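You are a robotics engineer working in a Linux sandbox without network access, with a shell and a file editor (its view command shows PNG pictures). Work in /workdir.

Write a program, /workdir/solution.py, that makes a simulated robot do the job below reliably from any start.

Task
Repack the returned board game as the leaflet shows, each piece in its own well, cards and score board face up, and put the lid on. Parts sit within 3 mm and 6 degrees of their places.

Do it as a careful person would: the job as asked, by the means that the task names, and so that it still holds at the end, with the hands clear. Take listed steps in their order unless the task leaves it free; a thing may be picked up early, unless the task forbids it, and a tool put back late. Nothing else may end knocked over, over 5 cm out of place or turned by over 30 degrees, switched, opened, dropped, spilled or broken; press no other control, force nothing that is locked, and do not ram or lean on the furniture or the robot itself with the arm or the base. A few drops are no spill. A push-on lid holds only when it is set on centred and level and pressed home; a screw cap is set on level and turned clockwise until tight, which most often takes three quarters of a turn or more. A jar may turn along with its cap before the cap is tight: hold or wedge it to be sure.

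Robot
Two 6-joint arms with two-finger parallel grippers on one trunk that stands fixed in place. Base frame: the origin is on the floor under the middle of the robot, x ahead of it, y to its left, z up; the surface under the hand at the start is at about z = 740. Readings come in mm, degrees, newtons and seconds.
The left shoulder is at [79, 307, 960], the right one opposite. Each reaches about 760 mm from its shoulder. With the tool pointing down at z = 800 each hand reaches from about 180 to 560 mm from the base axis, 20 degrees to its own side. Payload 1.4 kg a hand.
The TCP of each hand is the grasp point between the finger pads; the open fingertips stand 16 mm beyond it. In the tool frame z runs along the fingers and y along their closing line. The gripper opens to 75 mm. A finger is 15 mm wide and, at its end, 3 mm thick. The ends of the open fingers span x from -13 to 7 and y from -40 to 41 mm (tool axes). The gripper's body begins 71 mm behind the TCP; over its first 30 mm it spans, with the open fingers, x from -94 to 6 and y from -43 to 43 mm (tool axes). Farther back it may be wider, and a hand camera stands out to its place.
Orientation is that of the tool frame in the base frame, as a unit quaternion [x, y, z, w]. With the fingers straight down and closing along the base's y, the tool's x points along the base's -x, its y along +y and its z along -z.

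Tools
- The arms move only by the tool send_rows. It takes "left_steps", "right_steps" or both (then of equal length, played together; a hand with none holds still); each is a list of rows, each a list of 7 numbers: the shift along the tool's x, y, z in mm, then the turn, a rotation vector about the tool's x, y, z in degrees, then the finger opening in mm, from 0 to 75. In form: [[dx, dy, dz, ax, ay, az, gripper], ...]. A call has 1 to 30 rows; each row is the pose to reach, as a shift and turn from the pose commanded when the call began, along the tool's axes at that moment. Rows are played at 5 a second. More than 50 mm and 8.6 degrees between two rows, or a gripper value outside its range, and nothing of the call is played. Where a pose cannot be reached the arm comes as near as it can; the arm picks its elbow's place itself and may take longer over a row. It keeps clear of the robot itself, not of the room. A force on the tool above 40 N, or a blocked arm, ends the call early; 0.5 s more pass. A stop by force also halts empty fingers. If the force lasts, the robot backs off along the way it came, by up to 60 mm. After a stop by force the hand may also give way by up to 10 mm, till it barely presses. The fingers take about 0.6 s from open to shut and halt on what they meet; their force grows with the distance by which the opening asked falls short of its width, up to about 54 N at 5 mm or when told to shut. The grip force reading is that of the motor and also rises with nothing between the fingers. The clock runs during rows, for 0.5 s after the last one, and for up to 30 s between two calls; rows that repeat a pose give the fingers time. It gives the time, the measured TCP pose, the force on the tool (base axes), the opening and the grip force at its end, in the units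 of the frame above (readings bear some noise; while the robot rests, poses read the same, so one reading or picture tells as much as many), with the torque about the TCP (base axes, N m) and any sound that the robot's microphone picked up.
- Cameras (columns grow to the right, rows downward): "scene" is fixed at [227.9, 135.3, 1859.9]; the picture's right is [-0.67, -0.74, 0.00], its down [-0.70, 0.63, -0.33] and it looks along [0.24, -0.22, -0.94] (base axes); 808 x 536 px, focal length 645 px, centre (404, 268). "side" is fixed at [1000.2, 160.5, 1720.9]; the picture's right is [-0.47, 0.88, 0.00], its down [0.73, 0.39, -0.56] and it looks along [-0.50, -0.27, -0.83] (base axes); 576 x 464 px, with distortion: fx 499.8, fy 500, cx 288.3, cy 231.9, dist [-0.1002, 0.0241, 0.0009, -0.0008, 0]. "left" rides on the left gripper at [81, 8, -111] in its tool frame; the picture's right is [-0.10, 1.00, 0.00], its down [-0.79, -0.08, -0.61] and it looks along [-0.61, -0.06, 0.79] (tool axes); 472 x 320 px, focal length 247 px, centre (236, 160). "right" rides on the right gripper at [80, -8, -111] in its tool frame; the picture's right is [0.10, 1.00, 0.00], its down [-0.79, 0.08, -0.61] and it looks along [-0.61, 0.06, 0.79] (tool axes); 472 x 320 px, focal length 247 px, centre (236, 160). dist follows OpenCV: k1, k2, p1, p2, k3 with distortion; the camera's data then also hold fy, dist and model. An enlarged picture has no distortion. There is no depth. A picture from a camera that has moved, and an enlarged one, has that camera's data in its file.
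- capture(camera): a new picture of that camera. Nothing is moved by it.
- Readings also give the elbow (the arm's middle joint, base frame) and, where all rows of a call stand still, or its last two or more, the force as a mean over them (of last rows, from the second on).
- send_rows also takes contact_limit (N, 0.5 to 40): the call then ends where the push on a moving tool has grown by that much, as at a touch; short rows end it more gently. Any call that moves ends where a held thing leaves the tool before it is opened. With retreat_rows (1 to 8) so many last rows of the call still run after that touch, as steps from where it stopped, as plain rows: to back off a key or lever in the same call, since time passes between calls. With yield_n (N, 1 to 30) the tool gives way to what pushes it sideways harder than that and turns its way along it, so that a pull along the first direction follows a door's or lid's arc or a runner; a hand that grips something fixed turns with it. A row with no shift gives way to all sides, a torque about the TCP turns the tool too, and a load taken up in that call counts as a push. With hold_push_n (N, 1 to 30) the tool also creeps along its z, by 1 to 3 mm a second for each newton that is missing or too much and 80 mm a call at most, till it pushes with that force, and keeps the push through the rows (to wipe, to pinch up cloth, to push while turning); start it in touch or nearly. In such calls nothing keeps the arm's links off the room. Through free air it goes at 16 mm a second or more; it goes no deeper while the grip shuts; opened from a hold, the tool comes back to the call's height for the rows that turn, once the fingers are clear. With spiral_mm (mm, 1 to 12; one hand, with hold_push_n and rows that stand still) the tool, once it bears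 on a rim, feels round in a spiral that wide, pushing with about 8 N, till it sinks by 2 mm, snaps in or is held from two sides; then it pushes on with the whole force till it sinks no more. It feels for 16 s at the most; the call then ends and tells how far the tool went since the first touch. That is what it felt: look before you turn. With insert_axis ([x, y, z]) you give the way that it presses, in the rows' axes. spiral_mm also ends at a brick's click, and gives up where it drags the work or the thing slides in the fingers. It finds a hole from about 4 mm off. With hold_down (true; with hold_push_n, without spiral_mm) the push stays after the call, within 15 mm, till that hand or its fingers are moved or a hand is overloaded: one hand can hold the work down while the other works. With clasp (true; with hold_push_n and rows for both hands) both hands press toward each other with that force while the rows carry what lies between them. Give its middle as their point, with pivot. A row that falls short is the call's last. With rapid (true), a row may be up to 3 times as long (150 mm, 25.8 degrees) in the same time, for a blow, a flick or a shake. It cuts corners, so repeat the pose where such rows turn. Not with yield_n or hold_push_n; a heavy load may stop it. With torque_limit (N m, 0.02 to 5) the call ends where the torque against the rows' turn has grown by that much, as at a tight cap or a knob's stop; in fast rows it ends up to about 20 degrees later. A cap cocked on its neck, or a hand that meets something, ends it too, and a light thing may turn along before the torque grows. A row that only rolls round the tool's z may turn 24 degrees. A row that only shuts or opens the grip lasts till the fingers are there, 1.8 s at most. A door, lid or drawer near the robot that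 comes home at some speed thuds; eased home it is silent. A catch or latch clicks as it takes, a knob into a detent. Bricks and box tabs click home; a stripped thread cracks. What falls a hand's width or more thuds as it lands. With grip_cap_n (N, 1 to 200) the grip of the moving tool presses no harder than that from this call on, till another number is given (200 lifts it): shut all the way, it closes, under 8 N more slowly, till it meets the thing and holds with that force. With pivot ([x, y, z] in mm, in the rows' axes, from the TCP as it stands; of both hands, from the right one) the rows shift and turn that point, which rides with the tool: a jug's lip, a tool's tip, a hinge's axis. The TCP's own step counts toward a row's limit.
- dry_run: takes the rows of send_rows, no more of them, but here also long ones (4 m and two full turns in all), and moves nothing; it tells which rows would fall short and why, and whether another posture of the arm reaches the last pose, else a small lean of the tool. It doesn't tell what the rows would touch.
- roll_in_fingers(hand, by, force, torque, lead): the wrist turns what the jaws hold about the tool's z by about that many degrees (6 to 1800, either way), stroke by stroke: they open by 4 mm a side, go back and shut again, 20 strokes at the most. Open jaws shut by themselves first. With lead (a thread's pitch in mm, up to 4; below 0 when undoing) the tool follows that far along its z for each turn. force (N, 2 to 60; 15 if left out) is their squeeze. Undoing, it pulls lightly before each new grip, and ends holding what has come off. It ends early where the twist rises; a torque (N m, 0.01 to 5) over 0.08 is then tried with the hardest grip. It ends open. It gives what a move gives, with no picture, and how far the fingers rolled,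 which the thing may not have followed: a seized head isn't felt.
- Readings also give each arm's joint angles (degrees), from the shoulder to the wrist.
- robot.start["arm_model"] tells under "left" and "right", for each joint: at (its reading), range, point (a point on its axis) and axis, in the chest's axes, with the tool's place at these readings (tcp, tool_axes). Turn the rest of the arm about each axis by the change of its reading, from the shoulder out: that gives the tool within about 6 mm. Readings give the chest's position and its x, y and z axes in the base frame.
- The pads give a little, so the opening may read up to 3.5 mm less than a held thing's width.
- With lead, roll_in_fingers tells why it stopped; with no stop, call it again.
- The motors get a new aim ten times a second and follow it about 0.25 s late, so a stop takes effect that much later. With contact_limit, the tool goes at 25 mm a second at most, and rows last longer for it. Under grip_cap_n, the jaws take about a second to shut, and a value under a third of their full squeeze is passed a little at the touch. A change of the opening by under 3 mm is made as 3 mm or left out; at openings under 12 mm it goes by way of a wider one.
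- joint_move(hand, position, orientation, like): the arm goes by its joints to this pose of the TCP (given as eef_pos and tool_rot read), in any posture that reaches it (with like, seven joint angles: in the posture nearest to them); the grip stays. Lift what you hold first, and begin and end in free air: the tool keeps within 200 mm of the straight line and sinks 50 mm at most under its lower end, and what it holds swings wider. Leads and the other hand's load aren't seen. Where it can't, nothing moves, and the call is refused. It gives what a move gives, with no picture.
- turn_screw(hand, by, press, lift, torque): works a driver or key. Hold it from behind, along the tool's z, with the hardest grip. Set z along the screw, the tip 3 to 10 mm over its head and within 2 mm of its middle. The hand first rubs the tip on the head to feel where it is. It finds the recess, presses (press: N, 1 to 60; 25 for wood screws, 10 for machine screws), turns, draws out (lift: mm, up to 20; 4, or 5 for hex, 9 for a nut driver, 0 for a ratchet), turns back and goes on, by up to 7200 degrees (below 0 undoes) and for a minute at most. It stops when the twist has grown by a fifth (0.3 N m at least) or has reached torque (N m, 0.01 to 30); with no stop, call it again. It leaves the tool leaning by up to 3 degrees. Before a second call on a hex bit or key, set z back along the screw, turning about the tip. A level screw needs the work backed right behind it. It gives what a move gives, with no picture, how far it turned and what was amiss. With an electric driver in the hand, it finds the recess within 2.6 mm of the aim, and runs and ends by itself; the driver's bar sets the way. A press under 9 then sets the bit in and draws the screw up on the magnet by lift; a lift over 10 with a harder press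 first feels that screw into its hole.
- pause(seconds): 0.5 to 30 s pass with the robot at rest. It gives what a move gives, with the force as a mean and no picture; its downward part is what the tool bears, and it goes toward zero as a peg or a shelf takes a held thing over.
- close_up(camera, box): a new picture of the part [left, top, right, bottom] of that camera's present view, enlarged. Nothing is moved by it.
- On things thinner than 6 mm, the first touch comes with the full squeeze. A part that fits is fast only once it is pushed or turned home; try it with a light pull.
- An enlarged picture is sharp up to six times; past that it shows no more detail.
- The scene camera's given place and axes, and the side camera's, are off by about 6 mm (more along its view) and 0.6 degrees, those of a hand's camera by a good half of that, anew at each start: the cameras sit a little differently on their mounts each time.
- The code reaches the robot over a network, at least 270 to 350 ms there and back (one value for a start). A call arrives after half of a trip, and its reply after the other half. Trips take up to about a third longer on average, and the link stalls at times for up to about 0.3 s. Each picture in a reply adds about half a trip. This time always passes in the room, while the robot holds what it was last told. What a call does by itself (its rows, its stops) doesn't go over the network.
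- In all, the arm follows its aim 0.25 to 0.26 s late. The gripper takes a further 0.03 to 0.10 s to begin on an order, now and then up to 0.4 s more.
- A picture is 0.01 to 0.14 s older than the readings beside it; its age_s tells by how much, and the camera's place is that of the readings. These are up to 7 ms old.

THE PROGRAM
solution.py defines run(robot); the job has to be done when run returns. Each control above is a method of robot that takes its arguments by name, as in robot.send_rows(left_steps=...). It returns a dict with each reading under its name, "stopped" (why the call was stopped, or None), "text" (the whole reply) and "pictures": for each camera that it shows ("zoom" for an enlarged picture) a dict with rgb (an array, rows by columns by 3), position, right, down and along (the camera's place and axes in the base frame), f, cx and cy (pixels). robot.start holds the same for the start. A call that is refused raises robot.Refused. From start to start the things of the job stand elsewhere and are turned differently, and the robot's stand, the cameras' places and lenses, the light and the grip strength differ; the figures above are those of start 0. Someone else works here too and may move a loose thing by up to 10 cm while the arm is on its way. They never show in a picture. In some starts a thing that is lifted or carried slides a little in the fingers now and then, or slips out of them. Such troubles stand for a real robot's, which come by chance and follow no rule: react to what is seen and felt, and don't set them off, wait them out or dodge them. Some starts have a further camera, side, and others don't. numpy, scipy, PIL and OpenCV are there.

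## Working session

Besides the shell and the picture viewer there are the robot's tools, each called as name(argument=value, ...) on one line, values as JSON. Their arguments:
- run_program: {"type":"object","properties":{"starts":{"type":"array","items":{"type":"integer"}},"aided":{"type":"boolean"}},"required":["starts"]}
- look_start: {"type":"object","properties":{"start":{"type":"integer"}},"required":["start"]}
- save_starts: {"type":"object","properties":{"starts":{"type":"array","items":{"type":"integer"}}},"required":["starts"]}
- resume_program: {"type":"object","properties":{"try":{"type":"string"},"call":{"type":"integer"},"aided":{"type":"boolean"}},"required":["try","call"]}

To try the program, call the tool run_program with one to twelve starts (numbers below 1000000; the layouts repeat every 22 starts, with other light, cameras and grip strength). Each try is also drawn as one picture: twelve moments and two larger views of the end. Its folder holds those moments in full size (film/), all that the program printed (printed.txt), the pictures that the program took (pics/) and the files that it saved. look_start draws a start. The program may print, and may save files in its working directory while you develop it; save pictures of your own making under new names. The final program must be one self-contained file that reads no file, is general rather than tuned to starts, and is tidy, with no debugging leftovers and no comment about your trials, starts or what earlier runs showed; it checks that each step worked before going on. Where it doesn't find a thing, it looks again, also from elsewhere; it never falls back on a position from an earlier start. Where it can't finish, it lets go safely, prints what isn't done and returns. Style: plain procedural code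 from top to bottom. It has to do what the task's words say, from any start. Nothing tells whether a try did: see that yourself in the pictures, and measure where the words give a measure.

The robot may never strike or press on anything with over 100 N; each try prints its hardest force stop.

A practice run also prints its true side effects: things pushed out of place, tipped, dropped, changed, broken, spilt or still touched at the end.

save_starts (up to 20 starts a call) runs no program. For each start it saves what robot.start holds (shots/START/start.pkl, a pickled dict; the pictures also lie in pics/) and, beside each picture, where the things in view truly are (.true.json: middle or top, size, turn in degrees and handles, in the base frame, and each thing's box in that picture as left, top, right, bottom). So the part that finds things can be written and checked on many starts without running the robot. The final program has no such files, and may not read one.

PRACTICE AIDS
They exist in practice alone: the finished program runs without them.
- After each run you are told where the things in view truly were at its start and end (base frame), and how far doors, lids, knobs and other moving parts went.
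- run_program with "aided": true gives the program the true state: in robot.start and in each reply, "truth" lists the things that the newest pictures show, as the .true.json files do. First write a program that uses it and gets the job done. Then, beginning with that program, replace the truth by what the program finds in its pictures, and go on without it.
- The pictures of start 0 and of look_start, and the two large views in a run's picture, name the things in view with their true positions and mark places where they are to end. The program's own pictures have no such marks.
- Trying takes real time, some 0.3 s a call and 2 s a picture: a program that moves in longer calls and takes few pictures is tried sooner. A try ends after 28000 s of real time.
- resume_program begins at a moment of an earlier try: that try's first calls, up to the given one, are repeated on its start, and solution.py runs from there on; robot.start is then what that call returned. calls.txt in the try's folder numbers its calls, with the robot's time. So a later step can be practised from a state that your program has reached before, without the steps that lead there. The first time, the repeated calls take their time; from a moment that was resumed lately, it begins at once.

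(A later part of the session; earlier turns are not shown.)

```bash
cd /workdir && cat src/p8_pieces.py
```

```text
# ---------------------------------------------------------------- keeping things in sight

def find_again(w, view, thing, reach):
    """Matches and fits a thing that lies within reach of where it was; tells whether it is there."""
    pose, cov = pose_of(w, thing), w.cov.copy()
    on_mat = is_on_mat(thing, pose)
    matches = match(w, view, thing, [pose], reach, facing=True, ground="any")[:1]
    if on_mat:
        matches.append(best_match(w, view, thing, rest_of(thing, pose), pose, reach))

    def fit_from(start, need=np.inf):
        moved = as_step(inv(pose) @ start)
        w.cov = cov.copy()
        loosen(w, thing, (flat_spread if on_mat else spread)(max(2, norm(moved[:3]) - 8), max(3, norm(moved[3:]) / DEG - 8)))
        return fit(w, view, thing, start, 6 if thing.size.max() > 100 else 3.5, need)

    starts = [nearest_turn(thing, start, pose) for score, start in matches if score > 0.2] + [pose]
    dbg("  again", thing.name, [round(m[0], 2) for m in matches], [round(float(fit_from(s)), 2) for s in starts])  #DBG
    return fit_from(max(starts, key=fit_from), 0.55) >= 0.55


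def follow(w, view, thing, need=0.55):
    """Fits a thing that should lie where it was, but may have been pushed."""
    if fit(w, view, thing, need=need, surprise=5) >= need:
        return True
    loosen(w, thing, flat_spread(4, 2) if is_on_mat(thing, pose_of(w, thing)) else spread(3, 4))
    return fit(w, view, thing, reach=5, need=need) >= need or find_again(w, view, thing, 30)


def views_of(w, camera, thing, margin):
    """A camera's view of a thing; for the lid, which shows little but a dark side to a low hand, then the scene's."""
    yield view_of(w, camera, thing, margin)
    if thing is w.lid and camera in HANDS:
        yield view_of(w, "scene", thing, 24)


def see(w, camera, thing, margin=8.0):
    if not any(follow(w, view, thing) for view in views_of(w, camera, thing, margin)):
        thing.found = False
        raise Trouble("the %s is not where it was" % thing.name)
    if thing is w.box:
        follow_box(w)


def follow_held(w, view, piece, need, looseness=1):
    """Fits a piece that should sit in the fingers as it did, and gives the share that fits."""
    if w.arms[piece.holder].width < piece.width / 2:
        raise Trouble("the %s has slipped out of the fingers" % piece.name)
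    loosen(w, piece, spread((0.2, 0.1, 0.4), (max(0.2, piece.swivel / 12), 0.8, 0.2)) * looseness)
    return fit(w, view, piece, need=need, surprise=4)


def see_held(w, piece):
    """Looks, well above all else, how a piece sits in the fingers, and raises Slid if that has changed much."""
    hand, held, at = piece.holder, w.value[piece.name], w.index[piece.name]
    view = view_of(w, hand, piece, 14)
    share, support = follow_held(w, view, piece, np.inf), piece.support
    cov, values, pads = w.cov.copy(), dict(w.value), tool_pose(w, hand) @ shift(*PAD)
    slides = [pads @ shift(0, 0, mm) @ turn(Y, degrees * DEG) @ turn(X, aside * DEG) @ shift(*-PAD) @ held
              for aside in (0, -12, 12) if abs(aside) < 2 * piece.swivel
              for degrees in (0, -12, 12, -26, 26) for mm in (0, 4, -4, 8, 12)]
    near = share >= (0.6 if piece.die else 0.72)
    best_start(w, view, piece, slides[:1 if near else None], spread((3, 0.3, 3), (piece.swivel, 10, 0.7)), 2.5)
    better = fit(w, view, piece)
    moved = as_step(inv(held) @ w.value[piece.name])
    beyond_doubt = moved @ inv(cov[at, at] + w.cov[at, at]) @ moved > 3.5 ** 2
    slid = as_step(shift(*-PAD) @ w.value[piece.name] @ inv(held) @ shift(*PAD))
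    dbg("  slide?", round(share, 2), round(better, 2), support, piece.support, slid / spread(1, 1), np.sqrt(moved @ inv(cov[at, at] + w.cov[at, at]) @ moved).round(1))  #DBG
    if better < 0.55 or piece.support < support * (0.97 if beyond_doubt and near else 1.18):
        w.cov, w.value = cov, values
        if fit(w, view, piece, need=0.35, surprise=4) < 0.35:
            raise Trouble("the %s is not seen in the fingers" % piece.name)
    elif np.abs(slid / spread(2, 4)).max() > 1:
        dbg("SLID", slid / spread(1, 1))  #DBG
        raise Slid("the %s has slid in the fingers" % piece.name)


def read_pips(w, view, die):
    """Notes which face a die shows and tells whether that was plain; the pips tell well how the die lies."""
    pose = inv(camera_belief(w, view.camera)[0]) @ pose_of(w, die)
    rgb = sample(view, project(view, carry(pose, np.vstack([PIP_SPOTS, BETWEEN_PIPS])))[None])[0] + 1
    paleness = rgb.min(1) / rgb.max(1)
    paleness = paleness[:9] - np.median(paleness[9:])
    shown = paleness > 0.55 * paleness.max()
    plain = shows_top(view, pose) and paleness.max() > 0.2 and shown.sum() <= 6 and (shown == shown[::-1]).all()
    if plain:
        die.lines = pips(PIP_SPOTS[shown])
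    return plain


def locate(w, hand, thing):
    """Makes sure that nothing has been moved, and finds a thing exactly from the hand above it."""
    w.overview = take_view(w, "scene")
    gone = [other for other in w.things if other.found and not other.packed and not still_there(w, other)]
    if thing.die:
        thing.lines = []
    view = not gone and next((view for view in views_of(w, hand, thing, 24) if find_again(w, view, thing, 22)), None)
    if not view:
        for other in gone or [thing]:
            other.found = False
        thing.doubted = not gone and thing.size.max() < 100
        raise Trouble("the %s is not where it was" % (gone or [thing])[0].name)
    if thing.die:
        read_pips(w, view, thing)


# ---------------------------------------------------------------- dragging things over the mat

# In which parts of its way a thing is shifted along x, shifted along y, and turned.
TIMINGS = [((0, 1), (0, 1), (0, 1)), ((0, 0.6), (0.4, 1), (0, 1)), ((0, 0.5), (0, 0.5), (0.5, 1)),
           ((0.5, 1), (0.5, 1), (0, 0.5)), ((0, 0.7), (0, 0.7), (0.3, 1)), ((0, 1), (0, 1), (0.5, 0.95)),
           ((0, 0.35), (0.3, 1), (0.3, 0.7))]
# How far below a thing's top the fingertips aim, to hold it by friction.
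PUSH = 14.0


def ground_way(start, place, spin, timing):
    shares = ramp(np.linspace(0, 1, 50)[:, None], *np.transpose(timing))
    way = turn(Z, spin * shares[:, 2]) @ shift(*-start[:3, 3]) @ start
    way[:, :3, 3] = start[:3, 3] + np.r_[place - start[:2, 3], 0] * shares
    return way


def is_hit(thing, way, solids, margin):
    """Whether a thing that is dragged along a way comes nearer to a solid than the margin, and than it is."""
    balls = footprint(thing)
    return any(gap.min() < min(margin, gap[0] - 1) for gap in (clearance(way, balls, [solid]) for solid in solids))


def dragging_plan(w, thing, way, hold, slack):
    """The hand and the grip that take a thing farthest along a way, and how many of its poses they reach."""
    grips, opening, push = hold
    grips, move = np.array(grips), (inv(way[0]) @ way[-1])[:3, 3]
    heading = move @ grips[:, :3, :3] / (norm(move) + 1)
    # A fingertip that bears down while it runs ahead of the wrist digs in.
    ahead = heading @ (50, 0, 182) + np.abs(heading[:, 1]) * opening / 2
    awkward = 2 * (1 + grips[:, 2, 2]) + 3 * ramp(ahead, 10, 50) * bool(push)
    awkward += np.random.default_rng(thing.failures).uniform(0, min(thing.failures, 4), len(grips))
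    options, least = [], len(way) / (8 if thing is w.box else 1.5)
    for hand in HANDS:
        for grip, extra, cost in zip(grips, awkward, strain(w, hand, way @ grips[:, None], slack)):
            reached = int(np.argmin(np.r_[np.isfinite(cost), False]))
            options += [(cost[:end].max() + extra + 8 * (1 - end / len(way)), hand, grip, end)
                        for end in {reached, reached * 4 // 5, reached // 2} if end > least]
    held = [thing] + [piece for piece in w.pieces if piece.packed and thing is w.box]
    others, balls = obstacles(w, held), hand_points(opening)
    for _, hand, grip, end in possible(options)[:150]:
        tools = way[:end] @ grip
        ways = approach(tools[[0, -1]], REACH_IN)
        if (np.isfinite(strain(w, hand, ways, slack)).all() and clearance(ways[0], balls, solids_of(w, held)).min() > -0.5
                and clearance(np.concatenate([tools, *ways]), balls, others).min() > 6 - 1.5 * slack):
            return hand, grip, end
    return None


def fingertips_on(point, yaw, tilt, roll=0):
    """The tool's pose with the lowest edge of its fingertips on a point."""
    axes = turn(Z, yaw) @ turn(Y, -tilt * DEG) @ DOWN @ turn(Z, roll * DEG)
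    return shift(*point) @ axes @ shift(-FINGER_FRONT, FINGER[0, 2] * np.sign(roll), -FINGER[0, 0])


def top_grips(thing, inset=None):
    """Tool poses in a thing's frame with the fingertips on its top: at its middle, or by an inset within its near edges."""
    poses = []
    for yaw in around(24):
        place = np.sign(np.round([np.cos(yaw), np.sin(yaw)], 3)) * (inset - thing.size[:2] / 2) if inset else (0, 0)
        poses += [fingertips_on((*place, thing.size[2] / 2), yaw, tilt) for tilt in (10, 22, 34)]
    return poses


def drag(w, thing, ways, *holds):
    """Slides a thing along the first of some ways that a hand can follow, and tells whether there was one.

    Each hold gives grips, an opening and a push in mm. With a push the fingers bear on the thing, else they pinch it.
    """
    for slack, hold, way in product((0, SLACK), holds, ways):
        plan = dragging_plan(w, thing, way, hold, slack)
        if plan:
            break
    else:
        return False
    (hand, grip, end), (_, opening, push) = plan, hold
    dbg("DRAG", thing.name, hand, end, way[0][:2, 3], way[end - 1][:2, 3], round(yaw_of(way[end - 1]) / DEG), grip[:3, 3], round(yaw_of(grip) / DEG), np.degrees(np.arccos(-grip[2, 2])).round())  #DBG
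    take_over(w, hand)
    w.arms[hand].opening = opening
    travel(w, hand, approach(way[0] @ grip, REACH_IN)[-1])
    locate(w, hand, thing)
    for distance in (22, 3 * bool(push)):
        start = nearest_turn(thing, pose_of(w, thing), way[0])
        close_in(w, hand, shift(*PAD), approach(start @ grip, [distance])[0] @ shift(*PAD), 1.8, 2, pace=8)
        if distance > 3:
            see(w, hand, thing)
    thing.found = False
    tools = [tool_pose(w, hand)]
    if push:
        tools += between(tools[-1], raised(start @ grip, -push), 4, 3)
    else:
        set_fingers(w, hand, 0, 3, grip_cap_n=45 if thing is w.box else GRIP_FORCE)
    for pose in way[end - 1:2:-4][::-1]:
        tools += between(tools[-1], raised(pose @ grip, -push), 9, 4)
    lead(w, {hand: tools[1:]}, 3)
    if not push:
        close_in(w, hand, inv(grip), way[end - 1], (5, 5, 50), (90, 90, 2), 2)
        set_fingers(w, hand, opening, 2)
    slide(w, hand, approach(tool_pose(w, hand), REACH_IN)[-1], 10)
    park(w, hand)
    suppose(w, thing, way[end - 1], flat_spread(15, 8))
    thing.found = find_again(w, view_of(w, "scene", thing, 50), thing, 45)
    dbg("DRAGGED", thing.found, pose_of(w, thing)[:2, 3], round(yaw_of(pose_of(w, thing)) / DEG))  #DBG
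    if not thing.found:
        survey(w)
    follow_box(w)
    return True


def drag_nearer(w, thing):
    """Slides a thing that lies far out towards the robot, held anyhow, and tells whether it could."""
    start = pose_of(w, thing)
    away = min((start[:2, 3] - shoulder(hand)[:2] for hand in HANDS), key=norm)
    if norm(away) < 540 or not is_on_mat(thing, start):
        return False
    ways = [ground_way(start, start[:2, 3] - turn(Z, aside * DEG)[:2, :2] @ away * length / norm(away), 0, TIMINGS[0])
            for length in (90, 50) for aside in (0, -25, 25, -50, 50)]
    ways = [way for way in ways if not is_hit(thing, way, obstacles(w, [thing])[1:], 20)]
    level, yaws = inv(start) @ shift(*start[:3, 3]), range(-90, 91, 10)
    pinches = [level @ pose @ shift(z=-back) for back in (0, 4)
               for pose, _ in grips(5, [(yaw, 0) for yaw in yaws], (32, 42, 49, 54.5, 58.5))]
    holds = [(pinches, min(norm(thing.size[:2]) + OPEN_TO_GRIP, 75), 0)]
    if thing.size.max() > 100:
        holds.append((top_grips(thing, 20), 14, PUSH))
    # Rolled so that its camera is out of the way, the hand lies flatter and reaches farther than it can grip.
    top = 0, 0, extent(thing, start)[1][2] - start[2, 3]
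    holds.append(([level @ fingertips_on(top, yaw * DEG, tilt, roll)
                   for yaw, tilt, roll in product(yaws, (50, 56, 62), (-60, 60))], 0, 9))
    return drag(w, thing, ways, *holds)


# ---------------------------------------------------------------- handling the pieces

GRIP_FORCE = 25
CARRY_HEIGHT = BOX_TOP + 14


def pick_up(w, hand, piece, grip):
    take_over(w, hand)
    w.arms[hand].opening = opening_for(w, piece, pose_of(w, piece), grip)
    tool = way_to_thing(w, hand, piece, pose_of(w, piece), grip)[1] @ grip[0]
    travel(w, hand, approach(tool, REACH_IN)[-1])
    locate(w, hand, piece)
    cost, pose = way_to_thing(w, hand, piece, pose_of(w, piece), grip, true_joints(w, hand, tool), SLACK)
    if not np.isfinite(cost):
        raise Trouble("the %s cannot be gripped as planned" % piece.name)
    seize = inv(pose_of(w, piece)) @ pose @ grip[0]
    above = extent(piece, pose)[1][2] + 4 - carry(pose @ grip[0], [(0, 0, 16)])[0, 2]
    for distance, mm in ((min(above / 0.88, 40), 2.0), (0, 1.5), (0, 1.2)):
        goal = approach(pose_of(w, piece) @ seize, [distance])[0]
        close_in(w, hand, shift(*PAD), goal @ shift(*PAD), mm, 1.5, pace=8 if distance else 4)
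        if mm > 1.2:
            see(w, hand, piece)
    # The shutting fingers push the piece to their middle and turn it square with their pads.
    off = as_step(shift(*-PAD) @ inv(tool_pose(w, hand)) @ pose_of(w, piece) @ seize @ shift(*PAD))
    dbg("  grip error", off / spread(1, 1))  #DBG
    held = shift(*PAD) @ as_pose(off * (1, 0, 1, 0, 1, 0)) @ shift(*-PAD) @ inv(seize)
    set_fingers(w, hand, 0, 3, grip_cap_n=GRIP_FORCE)
    dbg("  width", w.arms[hand].width, grip[1])  #DBG
    if abs(w.arms[hand].width - grip[1] + 1) > 4.5:
        piece.found = False
        raise Trouble("the fingers missed the %s" % piece.name)
    suppose(w, piece, tool_pose(w, hand) @ held, spread((1, 0.35, 1), (1, 2, 0.7)), hand)
    piece.width = grip[1]
    slide(w, hand, approach(tool_pose(w, hand), [22], is_in_box(w, pose))[0], 6, 0)
    rise(w, hand, CARRY_HEIGHT)


def grip_on(w, piece):
    return inv(w.value[piece.name]), piece.width


def despite_slides(w, step, piece, *details):
    """Does a step with a piece that is held, and begins it anew when the piece slides in the fingers."""
    for _ in range(5):
        try:
            see_held(w, piece)
            return step(w, piece, *details)
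        except Slid:
            rise(w, piece.holder, CARRY_HEIGHT)
            if piece.name == "tub" and is_in_box(w, raised(pose_of(w, piece), -CARRY_HEIGHT)):
                # Its pale body, which tells how it leans, stands out only against the mat.
                swing(w, piece.holder, WAITING)
                loosen(w, piece, spread((2, 0, 2), (0, 8, 0)))
    raise Trouble("the %s keeps sliding in the fingers" % piece.name)


def release(w, piece, rest, doubt):
    """Opens the fingers a little, and draws the hand back from a piece that should come to rest at a pose."""
    hand = piece.holder
    set_fingers(w, hand, piece.width + OPEN_TO_RELEASE, 2)
    suppose(w, piece, rest, doubt)
    tool = tool_pose(w, hand)
    lead(w, {hand: between(tool, approach(tool, [38])[0], 6, 2)})


def put_down(w, piece, place, watch=True):
    """Sets a piece that is held down on the mat."""
    hand = piece.holder
    cost, place, tool = way_to_rest(w, hand, piece, place, grip_on(w, piece), LEANS_AT_NEED, SLACK)
    if not np.isfinite(cost):
        raise Trouble("the %s cannot be put down as planned" % piece.name)
    travel(w, hand, approach(tool, [CARRY_HEIGHT])[0])
    if watch:
        see_held(w, piece)
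    close_in(w, hand, shift(*PAD), approach(tool, [8])[0] @ shift(*PAD), 1.5, 1.5, pace=8)
    drop = extent(piece, pose_of(w, piece))[0][2] - TABLE + 2.5
    for _ in range(3):
        start = tool_pose(w, hand)
        lead(w, {hand: between(start, raised(start, -drop), 2, 2)})
        dbg("  touch", drop, (start - tool_pose(w, hand))[2, 3], w.arms[hand].force)  #DBG
        if (start - tool_pose(w, hand))[2, 3] < drop - 1.5:
            break
        drop = 3.5
    release(w, piece, shift(*(pose_of(w, piece) - place)[:2, 3]) @ place, flat_spread(2, 3))
    see(w, hand, piece, 24)


def lay_down(w, piece):
    """Puts a piece that is held back on the mat, however it may sit in the fingers."""
    hand, grip = piece.holder, grip_on(w, piece)
    plans = possible(plan for rest in piece.rests for plan in resting_plans(w, piece, hand, grip, rest, hand, (), LEANS_AT_NEED))
    if not plans:
        raise Trouble("there is no place to put the %s down" % piece.name)
    put_down(w, piece, plans[0][1], False)


def insert(w, piece):
    """Lowers a piece that is held into its well, watching both, and lets it go there."""
    hand = piece.holder
    cost, free = way_to_seat(w, hand, piece, grip_on(w, piece), pose_of(w, w.box), SLACK)
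    if not np.isfinite(cost):
        raise Trouble("the %s is not held so that it can go into its well" % piece.name)
    low, high = extent(piece, free)
    depth = piece.rim - low[2]
    turns = np.array([2, 2, np.degrees(1 / (high - low)[:2].max())]).clip(0.4, 2)

    def steer(height, aside=(0, 0), mm=0.0, tries=1, pace=1.5):
        goal = pose_of(w, w.box) @ shift(*aside, depth + height) @ free
        close_in(w, hand, w.value[piece.name], goal, mm, turns, tries, pace)

    def look(touched=False):
        """Where the piece is against the mouth of its well."""
        view = view_of(w, hand, piece, 22)
        if follow_held(w, view, piece, 0.35) < 0.35 and not (touched and follow_held(w, view, piece, 0.5, 4) >= 0.5):
            dbg("SLID? lost")  #DBG
            raise Slid("the %s has slid in the fingers" % piece.name)
        if fit(w, view, w.box, need=0.6, surprise=5) < 0.6:
            see(w, hand, w.box)
        if piece.size.max() > 100:
            # The ends of a long piece lie out of the hand camera's view.
            view = view_of(w, "scene", w.box, 15)
            fit(w, view, w.box, need=0.5, surprise=5)
            loosen(w, piece, spread((2, 0, 0), 0))
            fit(w, view, piece, reach=5, need=0.5, surprise=5)
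        dbg("  look", as_step(inv(free) @ inv(pose_of(w, w.box)) @ pose_of(w, piece))[3:] / DEG, (inv(pose_of(w, w.box)) @ pose_of(w, piece) - free)[:3, 3] - (0, 0, depth), w.arms[hand].force)  #DBG
        return (inv(pose_of(w, w.box)) @ pose_of(w, piece) - free)[:3, 3] - (0, 0, depth)

    travel(w, hand, raised(pose_of(w, w.box) @ free, CARRY_HEIGHT - low[2]) @ inv(w.value[piece.name]))
    see_held(w, piece)
    see(w, hand, w.box)
    steer(9, mm=2.0, tries=2, pace=8)
    see(w, hand, w.box)
    toward = (inv(pose_of(w, w.box)) @ tool_pose(w, hand))[:2, 0]
    for aside in np.array([0, 0, 1.0, -1.0, 0, 2.0, -2.0])[:, None] * toward:
        for _ in range(3):
            steer(2.5, aside, (0.7, 0.7, 1.2), 3, 3)
            if np.abs(look()[:2] - aside).max() < 0.9:
                break
        for height in (-1, -5):
            steer(max(height, -depth - 1), aside)
        if look(True)[2] < max(-2.8, 0.6 - depth):
            break
    else:
        raise Trouble("the %s does not go into its well" % piece.name)
    for _ in range(2):
        steer(-depth - 1, aside, (3, 3, 1.7), 1, 2)
    release(w, piece, pose_of(w, piece), spread(2, 4))
    see(w, hand, w.box)
    if not is_seated(w, hand, piece):
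        raise Trouble("the %s has not settled in its well" % piece.name)


def set_aside(w, piece, entries, keep_clear=(), limit=np.inf):
    """Moves a piece to a better place on the mat, if one is found at a cost under the limit."""
    cost, hand, grip, place = staging_plan(w, piece, entries, keep_clear)
    dbg("STAGE", piece.name, round(cost, 1), hand, None if place is None else place[:3, 3])  #DBG
    if cost < limit:
        pick_up(w, hand, piece, grip)
        despite_slides(w, put_down, piece, place)
    return cost < limit


def make_room(w, piece, keep_clear=()):
    """Moves the nearest neighbour away from a piece that cannot be gripped."""
    place = pose_of(w, piece)[:3, 3]
    others = possible((gaps(place, solids_of(w, [other])[0]), other) for other in w.pieces
                      if other is not piece and not other.packed)
    for distance, other in others:
        if distance < 190 and set_aside(w, other, [], list(keep_clear) + [(shift(*place), np.full(3, 190.0))]):
            return
    piece.found, piece.doubted = False, piece.size.max() < 100
    raise Trouble("no hand can grip the %s" % piece.name)


def pack(w, piece):
    """Takes a piece one step towards its well."""
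    entries = ways_in(w, piece, pose_of(w, w.box))
    cost, hand, grip = direct_plan(w, piece, pose_of(w, piece), entries)
    dbg("PACK", piece.name, round(cost, 1), hand, grip and np.degrees(np.arccos(-(piece.seat @ grip[0])[2, 2])).round())  #DBG
    if cost > 3 and set_aside(w, piece, entries, limit=cost - 1):
        return
    if not np.isfinite(cost):
        return drag_nearer(w, piece) or make_room(w, piece)
    pick_up(w, hand, piece, grip)
    despite_slides(w, insert, piece)


def inspect(w, pieces):
    """Looks once more whether pieces lie in their wells, before they are covered."""
    sides = []
    for _ in range(3):
        hand = look_from_new_side(w, np.mean([pose_of(w, piece)[:3, 3] for piece in pieces], 0) + (0, 0, 18), sides)
        see(w, hand or "scene", w.box)
        pieces = [piece for piece in pieces if not is_seated(w, hand or "scene", piece)]
        if not pieces:
            return
    raise Trouble("the %s is no longer in its well" % pieces[0].name)
```

```bash
cd /workdir && n=$(grep -n "fit 161 " runs/050_start40/log.txt | cut -d: -f1); sed -n "$((n-14)),$((n+34))p" runs/050_start40/log.txt | sed 's/  */ /g' | cut -c1-220; cat src/p5_motion.py
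```

```text
 fit 152 left timer f496 n171 share 0.91 step [0.17 1.75 0.14] [ 0.71 -0.03 -0.5 ] chi 0.9 
 slide? 0.91 0.91 156 155 [ 1.55 0.06 -0.7 0.18 0.7 0.47] 1.6
 fit 153 left timer f496 n172 share 0.91 step [ 0.14 1.44 -0.12] [ 0.55 -0.02 -0.49] chi 1.5 
 fit 154 left timer f492 n177 share 0.76 step [-0.56 -1.23 -2.58] [ 2.42 -0.01 -0.71] chi 2.5 
 slide? 0.77 0.76 134 134 [-0.31 -0.58 3.02 0.25 2.42 0.68] 6.2
SLID [-0.31 -0.58 3.02 0.25 2.42 0.68] t=576/238
 fit 155 left timer f508 n173 share 0.82 step [ 0.01 -0.34 -0.39] [ 0.09 -0.01 0.08] chi 0.2 
 slide? 0.81 0.82 141 141 [-0.19 0.01 0.49 -0.03 0.1 -0.07] 0.6
 fit 156 left timer f508 n174 share 0.81 step [ 0.02 -0.2 -0.25] [ 0.1 -0.01 0.06] chi 0.5 
 fit 157 left timer f509 n172 share 0.83 step [ 0.68 -0.3 -0.37] [ 0.06 -0.03 1.38] chi 2.9 
 slide? 0.85 0.83 147 142 [-0.14 0.64 0.48 -0.56 0.09 -1.24] 4.9
 fit 158 left timer f509 n173 share 0.85 step [ 0.06 0.01 -0.06] [ 0.08 -0. 0.19] chi 0.9 
 fit 159 left box f247 n232 share 0.97 step [-3.09 -0.7 0.11] [ 0.07 0.12 -0.66] chi 4.2 
 fit 160 left box f247 n230 share 0.82 step [-2.02 0.16 0.05] [ 0.13 0.14 -0.41] chi 3.1 
 fit 161 left timer f431 n174 share 0.77 step [ 0.13 0.07 -0. ] [ 0.19 -0.01 0.31] chi 1.5 
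 fit 162 left box f431 n173 share 0.84 step [-2.01 0.45 0.14] [ 0.12 0.09 -0.63] chi 4.7 
 look [-0.93 -0.43 -1.16] [ 4.34 -1.43 5.24] [-2.3 1.9 1.9]
 fit 163 left timer f431 n175 share 0.79 step [ 0.11 -0.06 -0.04] [-0.03 -0. 0.01] chi 0.7 
 fit 164 left box f431 n169 share 0.80 step [-2.2 -0.57 0.07] [ 0.04 0.06 -0.68] chi 4.4 
 look [-1.23 -0.61 -1.84] [ 2.49 -3.24 3.27] [ 1.3 -2.4 -0.2]
 fit 165 left timer f431 n175 share 0.82 step [ 0.03 -0. -0.02] [-0.01 -0. 0.04] chi 0.2 
 fit 166 left box f431 n168 share 0.89 step [-0.74 0.59 0.05] [ 0.09 0.05 -0.45] chi 3.4 
 look [-1.27 -0.28 -1.6 ] [ 4.5 -3.41 4.52] [ 1.1 -1.1 1.7]
 fit 167 left timer f431 n165 share 0.84 step [ 0.07 -0.06 -0.05] [ 0.07 -0. -0.06] chi 0.6 
 fit 168 left box f431 n167 share 0.86 step [-0.1 0.77 0.03] [ 0.05 -0.01 -0.33] chi 3.1 
 look [-1.24 -0.37 -2.34] [ 4.44 -2.13 -2.17] [-4.8 7.1 1.8]
 fit 169 left timer f432 n176 share 0.75 step [-0.05 0.06 0.05] [-0.01 -0. 0.12] chi 0.7 
 fit 170 left box f432 n168 share 0.94 step [-2.05 -0.88 0.03] [-0.02 0.08 -0.65] chi 4.0 
 look [-1.76 -0.53 -1.38] [ 1.5 -1.19 2.52] [-1.7 5.7 -1.5]
 fit 171 left timer f431 n176 share 0.81 step [ 0.01 -0.02 -0.01] [-0.05 0. 0.01] chi 0.1 
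 fit 172 left box f431 n169 share 0.95 step [ 0.06 -0.08 0.17] [-0.02 -0.07 -0.39] chi 2.7 
 look [-0.25 -0.76 -2.38] [ 0.59 -4.72 2.7 ] [ 3.5 -8.8 -2.9]
 fit 173 left timer f431 n177 share 0.72 step [ 0.04 -0. -0.03] [ 0.04 -0. -0.08] chi 0.5 
 fit 174 left box f431 n163 share 0.86 step [-1.84 -1.82 1. ] [-0.19 -0.03 -0.63] chi 4.2 
 look [-0.71 -0.6 -1.73] [-0.61 -1.67 -1.04] [-1.8 2.4 -2.4]
 fit 175 left timer f431 n150 share 0.81 step [ 0.02 -0.09 -0.04] [-0.02 -0. 0.01] chi 0.2 
 fit 176 left box f431 n161 share 0.91 step [ 0.9 0.81 -0.3 ] [ 0.03 -0.03 -0.12] chi 2.2 
 look [-0.46 -0.62 -2.33] [ 3.13 -4.4 -2.45] [-1.9 3.6 1.3]
 fit 177 left timer f432 n176 share 0.77 step [-0.01 -0.01 -0. ] [-0.06 -0. 0.06] chi 0.3 
 fit 178 left box f432 n163 share 0.90 step [-1.93 -0.68 -0.61] [ 0.06 0.04 -0.61] chi 3.6 
 look [-0.47 -0.55 -1.63] [ 1.08 -0.88 4.61] [-0.2 1.8 0.3]
 fit 179 left timer f432 n176 share 0.83 step [-0.02 0.02 0.05] [-0.01 -0. 0.06] chi 0.3 
 fit 180 left box f432 n168 share 0.91 step [-0.91 -0.28 0.13] [ 0.01 0.02 -0.43] chi 2.7 
 look [-0.66 -0.82 -0.99] [ 2.97 -3.47 4.15] [-6.2 7.9 1.1]
 fit 181 left timer f431 n177 share 0.74 step [-0.02 0.08 0.01] [ 0.1 -0. 0.05] chi 0.3 
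 fit 182 left box f431 n168 share 0.90 step [-1.74 -1.02 -0.16] [-0.04 0.09 -0.56] chi 3.4 
 look [-1.15 -0.64 -1.92] [ 1.38 -1.81 3.16] [-1.5 4.6 -1. ]
 fit 183 left timer f431 n162 share 0.81 step [ 0.06 -0.08 -0.05] [-0. -0. -0.14] chi 0.8 
 fit 184 left box f431 n165 share 0.87 step [-0.4 0.13 -0.15] [ 0.04 -0.04 -0.24] chi 1.8 
# ---------------------------------------------------------------- keeping clear

TABLE_SOLID = (shift(500, 0, TABLE - 100), np.array([2000.0, 2000, 100]))


def obstacles(w, but=()):
    things = [thing for thing in w.things if not thing.holder and not any(thing is other for other in but)]
    return [TABLE_SOLID] + solids_of(w, things) + ([w.leaflet] if w.leaflet else [])


def gaps(points, solid):
    """How far points lie outside a solid; below 0 inside it."""
    pose, half = solid
    beyond = np.abs((points - pose[:3, 3]) @ pose[:3, :3]) - half
    return norm(np.maximum(beyond, 0), axis=-1) + np.minimum(beyond.max(-1), 0)


def clearance(poses, balls, solids):
    """For each pose, the least gap between the balls that ride on it and the solids."""
    points = carry(poses, balls[:, :3])
    middle = points.reshape(-1, 3).mean(0)
    size = norm(points - middle, axis=-1).max() + 100
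    least = np.full(points.shape[:-2], 50.0)
    for solid in solids:
        if gaps(middle, solid) < size:
            least = np.minimum(least, (gaps(points, solid) - balls[:, 3]).min(-1))
    return least


def footprint(thing, spacing=8.0):
    """Points round the waist of a thing's bounding block, as balls of no size."""
    half, level = thing.size / 2, 10.0 if thing.name == "box" else 0.0
    xs, ys, zs = (np.linspace(-h, h, int(2 * h / spacing) + 2) for h in half)
    if thing.size[2] > thing.size[0]:
        return np.array([(x, y, z, 0) for x in xs[[0, -1]] for y in ys[[0, -1]] for z in zs])
    return np.array([(x, y, level, 0) for x in xs for y in ys if x in xs[[0, -1]] or y in ys[[0, -1]]])


def held_by(w, hand):
    return next((piece for piece in w.pieces if piece.holder == hand), None)


def carried_balls(w, hand):
    """The hand and what it holds."""
    balls, piece = hand_points(w.arms[hand].width), held_by(w, hand)
    if piece:
        corners = np.vstack([footprint(piece, 20)[:, :3], block(*piece.size)])
        balls = np.vstack([balls, np.c_[carry(w.value[piece.name], corners), np.zeros(len(corners))]])
    return balls


# ---------------------------------------------------------------- moving

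SLACK = 2.5
FRICTION = np.array([0.08, 0.36, 0.2, 0.42, 0.45, 0.45]) * DEG
DROOP = np.array([0, -0.05, -0.06, 0.03, 0, 0]) * DEG


def true_joints(w, hand, tool):
    return joints_for(hand, shift(*shoulder(hand)) @ inv(w.value[hand + " base"]) @ tool)


def strain(w, hand, tools, slack=0.0):
    """How awkward tool poses are for the arm: 0 if easy, inf if out of its reach."""
    joints = true_joints(w, hand, tools) - w.value[hand + " offset"]
    margin = np.nan_to_num(np.minimum(joints - JOINT_LOW, JOINT_HIGH - joints), nan=-1) / DEG
    room, spare = stand_gap(hand, tools), np.nan_to_num(spare_reach(joints))
    cost = (ramp(margin, EASY_MARGIN, 4) ** 2).sum(-1) + ramp(room, 35, 15) ** 2 + 2 * ramp(spare, 40, 10) ** 2
    cost += 4 * ramp(spare, 11, 0)
    return np.where((margin.min(-1) > 4 - slack) & (room > 15 - slack) & (spare > 11 - 3.5 * slack), cost, np.inf)


def joints_to_command(w, hand, tool):
    """The joint angles to ask for, so that the tool truly comes to a pose."""
    joints = true_joints(w, hand, tool)
    if not np.isfinite(joints).all():
        raise Trouble("a pose is out of the %s hand's reach" % hand)
    return joints - joint_error(w, hand, joints)


def note_reply(w, reply):
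    for hand, arm in w.arms.items():
        joints = joints_for(hand, read_pose(reply, hand))
        note_joints(w, hand, joints if np.isfinite(joints).all() else arm.joints)
        arm.width, arm.force = reply[hand + "_gripper_width"], np.array(reply[hand + "_wrist_force"])


def play(w, paths, **options):
    """Leads one hand, or both together, through lists of joint angles."""
    if not all(((JOINT_LOW < path) & (path < JOINT_HIGH)).all() for path in map(np.array, paths.values())):
        raise Trouble("a way leads out of reach")
    for first in range(0, len(next(iter(paths.values()))), 30):
        rows = {}
        for hand, path in paths.items():
            arm = w.arms[hand]
            poses = [tool_at(hand, joints) for joints in path[first:first + 30]]
            rows[hand + "_steps"] = [(as_step(inv(arm.command) @ pose) / spread(1, 1)).tolist() + [arm.opening]
                                     for pose in poses]
            arm.planned, arm.parked = poses[-1], False
        try:
            reply = w.robot.send_rows(**rows, **options)
        except w.robot.Refused as refusal:
            raise Trouble("a move was refused: %s" % refusal)
        note_reply(w, reply)
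        reason = reply["stopped"] or next((key for key in reply if "out of reach" in key), None)
        for hand in paths:
            w.arms[hand].command = read_pose(reply, hand) if reason else w.arms[hand].planned
        dbg_play(w, paths, reply)  #DBG
        if reason:
            raise Trouble("a move ended early: %s" % reason)


def commanded_joints(w, hand):
    joints = joints_for(hand, w.arms[hand].command)
    return joints if np.isfinite(joints).all() else w.arms[hand].joints


def joint_way(hand, start, end, back=0.0):
    """Joint angles from start to end that ease in and out, with the shoulder drawn back on the way."""
    bow = np.array([0, -back, 0, 0, 0, 0])
    count = 1
    while True:
        share = np.linspace(0, 1, count + 1)[:, None]
        share = 0.5 * share + 0.25 * (1 - np.cos(np.pi * share))
        way = start + (end - start) * share + bow * np.sin(np.pi * share)
        poses = np.array([tool_at(hand, joints) for joints in way])
        steps = np.array([as_step(step) for step in inv(poses[:-1]) @ poses[1:]])
        excess = max(norm(steps[:, :3], axis=1).max() / 45, norm(steps[:, 3:], axis=1).max() / (8.2 * DEG))
        if excess <= 1:
            return list(way[1:]), poses[1:]
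        count = max(count + 1, int(count * excess))


def swing(w, hand, joints, hold=2):
    """Goes to joint angles through free air."""
    balls, solids = carried_balls(w, hand), obstacles(w)
    ways = []
    for back in np.array([0, 4, 8, 14, 22, 32]) * DEG:
        way, poses = joint_way(hand, commanded_joints(w, hand), joints, back)
        poses = np.array([w.arms[hand].command] + list(poses))
        spare = min(gap.min() - min(30, gap[0] - 3, gap[-1] - 3)
                    for gap in (clearance(poses, balls, solids), stand_gap(hand, poses)))
        ways.append((spare - 20 * back, way))
        if spare >= 0:
            break
    else:
        way = max(ways, key=lambda pair: pair[0])[1]
    play(w, {hand: way + way[-1:] * hold})


def travel(w, hand, tool, hold=2):
    swing(w, hand, joints_to_command(w, hand, tool), hold)


def slide(w, hand, tool, mm=15.0, hold=1):
    """Goes in a straight line to a pose."""
    start = commanded_joints(w, hand)
    start = w.value[hand + " base"] @ shift(*-shoulder(hand)) @ tool_at(hand, start + joint_error(w, hand, start))
    way = [joints_to_command(w, hand, pose) for pose in between(start, tool, mm, 5)]
    play(w, {hand: way + way[-1:] * hold})


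def lead(w, ways, hold=1, loaded=False):
    """Takes hands from where they truly are through poses, asking each joint for as much more as friction holds back.

    Loaded hands also keep the push that they have.
    """
    paths = {}
    for hand, way in ways.items():
        arm = w.arms[hand]
        moves = true_joints(w, hand, np.array(way)) - true_joints(w, hand, tool_pose(w, hand))
        going = np.clip((moves - np.vstack([np.zeros((4, 6)), moves])[:len(way)]) / (0.06 * DEG), -1, 1)
        extra = going * FRICTION + (1 - np.abs(going)) * arm.extra * loaded
        path = list((commanded_joints(w, hand) - arm.extra if loaded else arm.joints + DROOP) + moves + extra)
        paths[hand], arm.extra = path + path[-1:] * hold, np.nan_to_num(extra[-1])
    play(w, paths)


def correction(now, goal, degrees):
    """The move that takes one pose to another, less the turns about the base axes that are too small to make."""
    spin = Rotation.from_matrix(goal[:3, :3] @ now[:3, :3].T).as_rotvec()
    spin *= np.abs(spin) > np.asarray(degrees) * DEG
    return as_pose(np.r_[goal[:3, 3], spin]) @ shift(*-now[:3, 3])


def close_in(w, hand, rider, goal, mm, degrees, tries=3, pace=4.0):
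    """Steers a frame that rides on the tool to a goal, till the readings put it within mm on each axis."""
    for _ in range(tries):
        tool = tool_pose(w, hand)
        move = correction(tool @ rider, goal, degrees)
        if (np.abs((goal - tool @ rider)[:3, 3]) < mm).all() and np.allclose(move[:3, :3], np.eye(3)):
            return
        lead(w, {hand: between(tool, move @ tool, pace, 2)})


def set_fingers(w, hand, opening, hold=1, **options):
    w.arms[hand].opening = float(np.clip(opening, 0, 75))
    play(w, {hand: [commanded_joints(w, hand)] * (1 + hold)}, **options)


def rise(w, hand, height=95.0):
    """Lifts the hand until all that it carries is that high above the table, or as far as it reaches."""
    tool, balls = tool_pose(w, hand), carried_balls(w, hand)
    lack = TABLE + height - (carry(tool, balls[:, :3])[:, 2] - balls[:, 3]).min()
    for lift in np.arange(lack, 0, -10):
        for target in (raised(tool, lift), shift(-0.3 * lift, 0, lift) @ tool):
            if np.isfinite(strain(w, hand, target, SLACK)):
                return slide(w, hand, target, 22, 0)


def park(w, hand):
    """Swings an arm out of the way and out of the scene camera's view; what it holds stays over the mat."""
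    arm, pose = w.arms[hand], tool_at(hand, PARKED)
    if arm.parked:
        return
    if w.overview:
        rise(w, hand)
        if held_by(w, hand):
            return swing(w, hand, WAITING)
        swing(w, hand, PARKED, 0)
    try:
        note_reply(w, w.robot.joint_move(hand=hand, position=pose[:3, 3].tolist(),
                                         orientation=Rotation.from_matrix(pose[:3, :3]).as_quat().tolist()))
        arm.command = pose
    except w.robot.Refused:
        swing(w, hand, PARKED)
    arm.parked = True


def take_over(w, hand):
    park(w, other_hand(hand))
    rise(w, hand)


def viewpoints(w, hand, point, distances, leans=(0,), margin=35):
    """Tool poses from which the hand's camera sees a point, with their costs."""
    mount, away = w.value[hand], point - shoulder(hand)
    bearings = np.arctan2(away[1], away[0]) + np.arange(-90, 91, 15) * DEG
    tilts = np.array([-25, -12, 0, 12, 25, 38])
    axes = (turn(Z, bearings)[:, None, None] @ turn(Y, -tilts * DEG)[:, None] @ turn(X, np.array(leans) * DEG)
            @ DOWN).reshape(-1, 4, 4)
    tools = np.concatenate([shift(*point) @ axes @ shift(*-carry(mount, [(0, -0.17 * d, d)])[0]) for d in distances])
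    cost = strain(w, hand, tools) + (1 + (tools @ mount)[:, 2, 2]) * 2
    tools, cost = tools[np.isfinite(cost)], cost[np.isfinite(cost)]
    if len(tools):
        solids = obstacles(w)
        free = clearance(tools, carried_balls(w, hand)[::3], solids) > margin
        free &= ~blocked((tools @ mount)[:, :3, 3], point, [s for s in solids if gaps(point, s) > 1])
        tools, cost = tools[free], cost[free]
    return tools, cost


def go_and_see(w, hand, point, distances, like=None):
    """Takes the hand's camera to where it sees a point, if possible in a posture like a given one."""
    tools, cost = viewpoints(w, hand, point, distances)
    if not len(tools):
        return False
    like = w.arms[hand].joints if like is None else true_joints(w, hand, like)
    rise(w, hand, 60)
    travel(w, hand, tools[np.argmin(cost + norm(true_joints(w, hand, tools) - like, axis=1))], 3)
    return True
```

```bash
cd /workdir && cat src/p3_belief.py && sed -n '/^def fit(/,/^def [a-eg-z]/p' src/p4_sight.py
```

```text
# ---------------------------------------------------------------- what is known
# One Kalman filter holds the errors of the arms and the cameras and the poses of the things.

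OFFSET_SPREAD = np.array([1, 1, 1, 3, 3, 3]) * DEG
SAG = np.array([0, 0.07, 0.07, 0.7, 0.7, 0.3]) * DEG
LASH = np.array([0.15, 0.06, 0.03, 0.05, 0.09, 0.05]) * DEG
PLAY_SPREAD = np.array([0.11, 0.08, 0.08, 0.13, 0.13, 0.13]) * DEG


def spread(mm, degrees):
    return np.r_[np.broadcast_to(mm, 3), np.broadcast_to(degrees, 3) * DEG]


def flat_spread(mm, degrees):
    """The doubt about a thing that lies on the table."""
    return spread((mm, mm, 0.2), (0.1, 0.1, degrees))


def add_unknown(w, name, value, doubt):
    w.value[name], w.index[name] = value, slice(len(w.cov), len(w.cov) + 6)
    w.cov = block_diag(w.cov, np.diag(doubt ** 2))


def picture_pose(picture):
    pose = shift(*picture["position"])
    axes = np.stack([picture["right"], picture["down"], picture["along"]], 1)
    pose[:3, :3] = Rotation.from_matrix(axes).as_matrix()
    return pose


def read_pose(reply, hand):
    pose = shift(*reply[hand + "_eef_pos"])
    pose[:3, :3] = Rotation.from_quat(reply[hand + "_tool_rot"]).as_matrix()
    return pose


def new_world(robot):
    w = Record(robot=robot, value={}, index={}, cov=np.zeros((0, 0)), arms={}, tints={}, box=new_box(),
               lid=new_lid(), pieces=new_pieces(), leaflet=None, overview=None, work_yaw=None,
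               calibrated=False, clasped=False)
    w.things = [w.box, w.lid] + w.pieces
    w.box.edges, w.box.kinds = box_edges(w.pieces)
    w.box.marks = [(block(2 * (BOX_X - WALL), 2 * (BOX_Y - WALL), 0) + (0, 0, INSERT_TOP), "grey")]
    pictures = robot.start["pictures"]
    for hand in HANDS:
        pose = read_pose(robot.start, hand)
        mount = inv(pose) @ picture_pose(pictures[hand])
        w.arms[hand] = Record(command=pose, joints=joints_for(hand, pose), mount=mount, opening=75.0,
                              width=robot.start[hand + "_gripper_width"], lead=np.zeros(6), extra=np.zeros(6),
                              parked=False)
        add_unknown(w, hand + " offset", np.zeros(6), OFFSET_SPREAD)
        add_unknown(w, hand + " sag", SAG.copy(), 0.6 * SAG + 1e-6)
        add_unknown(w, hand + " lash", LASH.copy(), np.full(6, 0.06 * DEG))
        add_unknown(w, hand + " base", shift(*shoulder(hand)), spread(4, 0.5))
        add_unknown(w, hand + " play", np.zeros(6), PLAY_SPREAD)
        add_unknown(w, hand + " bend", np.zeros(6), np.zeros(6))
        add_unknown(w, hand, mount, spread(4, 0.4))
    add_unknown(w, "scene", picture_pose(pictures["scene"]), spread((5, 5, 8), 0.6))
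    for thing in w.things:
        add_unknown(w, thing.name, np.eye(4), np.ones(6))
    w.first_cov = w.cov.copy()
    return w


def note_joints(w, hand, joints):
    """Takes in a new reading; the more a joint has turned, the less is known of its play."""
    arm, at = w.arms[hand], w.index[hand + " play"]
    keep = 0.97 * np.exp(-np.abs(joints - arm.joints) / (0.8 * DEG))
    arm.lead = np.clip(arm.lead + (joints - arm.joints) / (0.2 * DEG), -1, 1)
    arm.joints = joints
    w.value[hand + " play"] *= keep
    w.cov[at] *= keep[:, None]
    w.cov[:, at] *= keep
    w.cov[at, at] += np.diag((1 - keep ** 2) * PLAY_SPREAD ** 2)


def joint_error(w, hand, joints):
    return w.value[hand + " offset"] + w.value[hand + " sag"] * weight_torques(hand, joints)


def tool_belief(w, hand):
    """The tool's true pose, and how it changes with the unknowns."""
    read, lead = w.arms[hand].joints, w.arms[hand].lead
    loose = w.value[hand + " play"] + w.value[hand + " bend"] - w.value[hand + " lash"] * lead
    poses = link_poses(hand, read + joint_error(w, hand, read) + loose)
    by_joint = np.stack([adjoint(inv(poses[-1]) @ pose)[:, 3 + axis] for pose, axis in zip(poses, JOINT_AXES)], 1)
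    by_joint *= joint_signs(hand)
    slope = np.zeros((6, len(w.cov)))
    for name in (" offset", " play", " bend"):
        slope[:, w.index[hand + name]] = by_joint
    slope[:, w.index[hand + " sag"]] = by_joint * weight_torques(hand, read)
    slope[:, w.index[hand + " lash"]] = -by_joint * lead
    from_base = shift(*-shoulder(hand)) @ poses[-1]
    slope[:, w.index[hand + " base"]] = adjoint(inv(from_base))
    return w.value[hand + " base"] @ from_base, slope


def belief(w, name, holder):
    """The pose of a camera or thing, which may ride on a hand, and how it changes with the unknowns."""
    base, slope = tool_belief(w, holder) if holder else (np.eye(4), np.zeros((6, len(w.cov))))
    if name is None:
        return base, slope
    slope = adjoint(inv(w.value[name])) @ slope
    slope[:, w.index[name]] += np.eye(6)
    return base @ w.value[name], slope


def tool_pose(w, hand):
    return tool_belief(w, hand)[0]


def camera_belief(w, camera):
    return belief(w, camera, camera if camera in HANDS else None)


def pose_of(w, thing):
    return belief(w, thing.name, thing.holder)[0] if thing.holder else w.value[thing.name]


def loosen(w, thing, doubt):
    """Adds doubt about a thing's pose: along the base's axes, or about the pads along the axes of its holder."""
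    pose, at = w.value[thing.name], w.index[thing.name]
    inward = adjoint(inv(pose) @ shift(*(PAD if thing.holder else pose[:3, 3])))
    inward[5] *= 0.01 if thing.round else 1
    w.cov[at, at] += inward @ np.diag(doubt ** 2) @ inward.T


def forget(w, name, doubt=np.zeros(6)):
    at = w.index[name]
    w.cov[at] = w.cov[:, at] = 0
    w.cov[at, at] = np.diag(doubt ** 2)


def suppose(w, thing, pose, doubt, holder=None):
    """Forgets what was known of a thing and takes it to be at a pose."""
    forget(w, thing.name)
    w.value[thing.name] = inv(tool_pose(w, holder)) @ pose if holder else pose.copy()
    thing.found, thing.holder = True, holder
    loosen(w, thing, doubt)


def learn(w, slope, prior, step, information):
    """Takes in a fitted step of a relative pose, with the information that the picture gave on it."""
    weight = inv(prior)
    gain = w.cov @ slope.T
    change = gain @ weight @ step
    w.cov -= gain @ (weight - weight @ inv(information + weight) @ weight) @ gain.T
    w.cov = (w.cov + w.cov.T) / 2
    for name, at in w.index.items():
        value = w.value[name]
        w.value[name] = value + change[at] if value.ndim == 1 else value @ as_pose(change[at])


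def fit(w, view, thing, start=None, reach=2.5, need=0.45, surprise=np.inf):
    """Fits a thing's edges to a picture, looking up to reach mm aside, and gives the share that fits.

    The filter learns from it if that share is as large as needed. A fit that lies more spreads from what
    was expected than the surprise allows counts as none. The thing's support is the number of points that fit.
    """
    camera, by_camera = camera_belief(w, view.camera)
    world, by_thing = belief(w, thing.name, thing.holder)
    expected = inv(camera) @ world
    slope = by_thing - adjoint(inv(expected)) @ by_camera
    prior = slope @ w.cov @ slope.T + np.diag(spread(0.08, 0.05) ** 2)
    pose = expected if start is None else inv(camera) @ start
    scale = view.f / max(norm(pose[:3, 3]), 120)
    outlines = hand_outlines(w, view) if thing.name else []
    solids = solids_of(w, [other for other in w.things if other is not thing and thing.name])
    tolerance, stride = max(1.0, 0.3 * scale), max(1.0, scale / 4)
    for pixels_aside in np.geomspace(max(reach * scale, 4), max(0.6 * scale, 2.5), 5):
        points, normals, kinds = (box_points if thing.name == "box" else outline_points)(view, thing, pose)
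        local = carry(pose, points)
        pixels = project(view, local)
        keep = in_sight(view, pixels, outlines, max(3, scale)) & (local[:, 2] > 20)
        keep &= ~blocked(carry(camera, local), camera[:3, 3], solids)
        if keep.sum() < 12:
            thing.support = 0
            return 0.0
        points, normals, pixels, kinds = points[keep], normals[keep], pixels[keep], kinds[keep]
        offsets, clear = edge_offsets(view, thing, pixels, normals * stride, kinds, pixels_aside / stride)
        targets, bias = (pixels * normals).sum(1) + offsets * stride, 0
        for _ in range(3):
            local = carry(pose, points)
            errors = targets - (project(view, local) * normals).sum(1)
            pull = np.c_[normals, -(normals * local[:, :2]).sum(1) / local[:, 2]] * view.f / local[:, 2:] @ pose[:3, :3]
            rows = np.c_[pull, np.cross(points, pull)]
            weights = clear / (1 + (4 * (errors - bias) / pixels_aside) ** 2) * min(1, 40 / len(points)) / (0.4 * tolerance) ** 2
            # Glare and blur shift all edges of one kind alike, so such a shift says little about the pose.
            members = (kinds[:, None] == np.arange(kinds.max() + 1)) * weights[:, None]
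            means = (members / (members.sum(0) + (0.4 * tolerance) ** -2)).T
            bias, telling = (means @ errors)[kinds], (rows - (means @ rows)[kinds]).T * weights
            information, away = telling @ rows, as_step(inv(expected) @ pose)
            pose = pose @ as_pose(np.linalg.solve(information + inv(prior), telling @ errors - inv(prior) @ away))
    errors -= bias
    step = as_step(inv(expected) @ pose)
    thing.support = np.sum((np.abs(errors) < tolerance) & (clear > 0.3)) * (step @ inv(prior) @ step < surprise ** 2)
    share = thing.support / len(points)
    dbg_fit(w, view, thing, locals())  #DBG
    if share >= need:
        learn(w, slope, prior, step, information)
    return share
```

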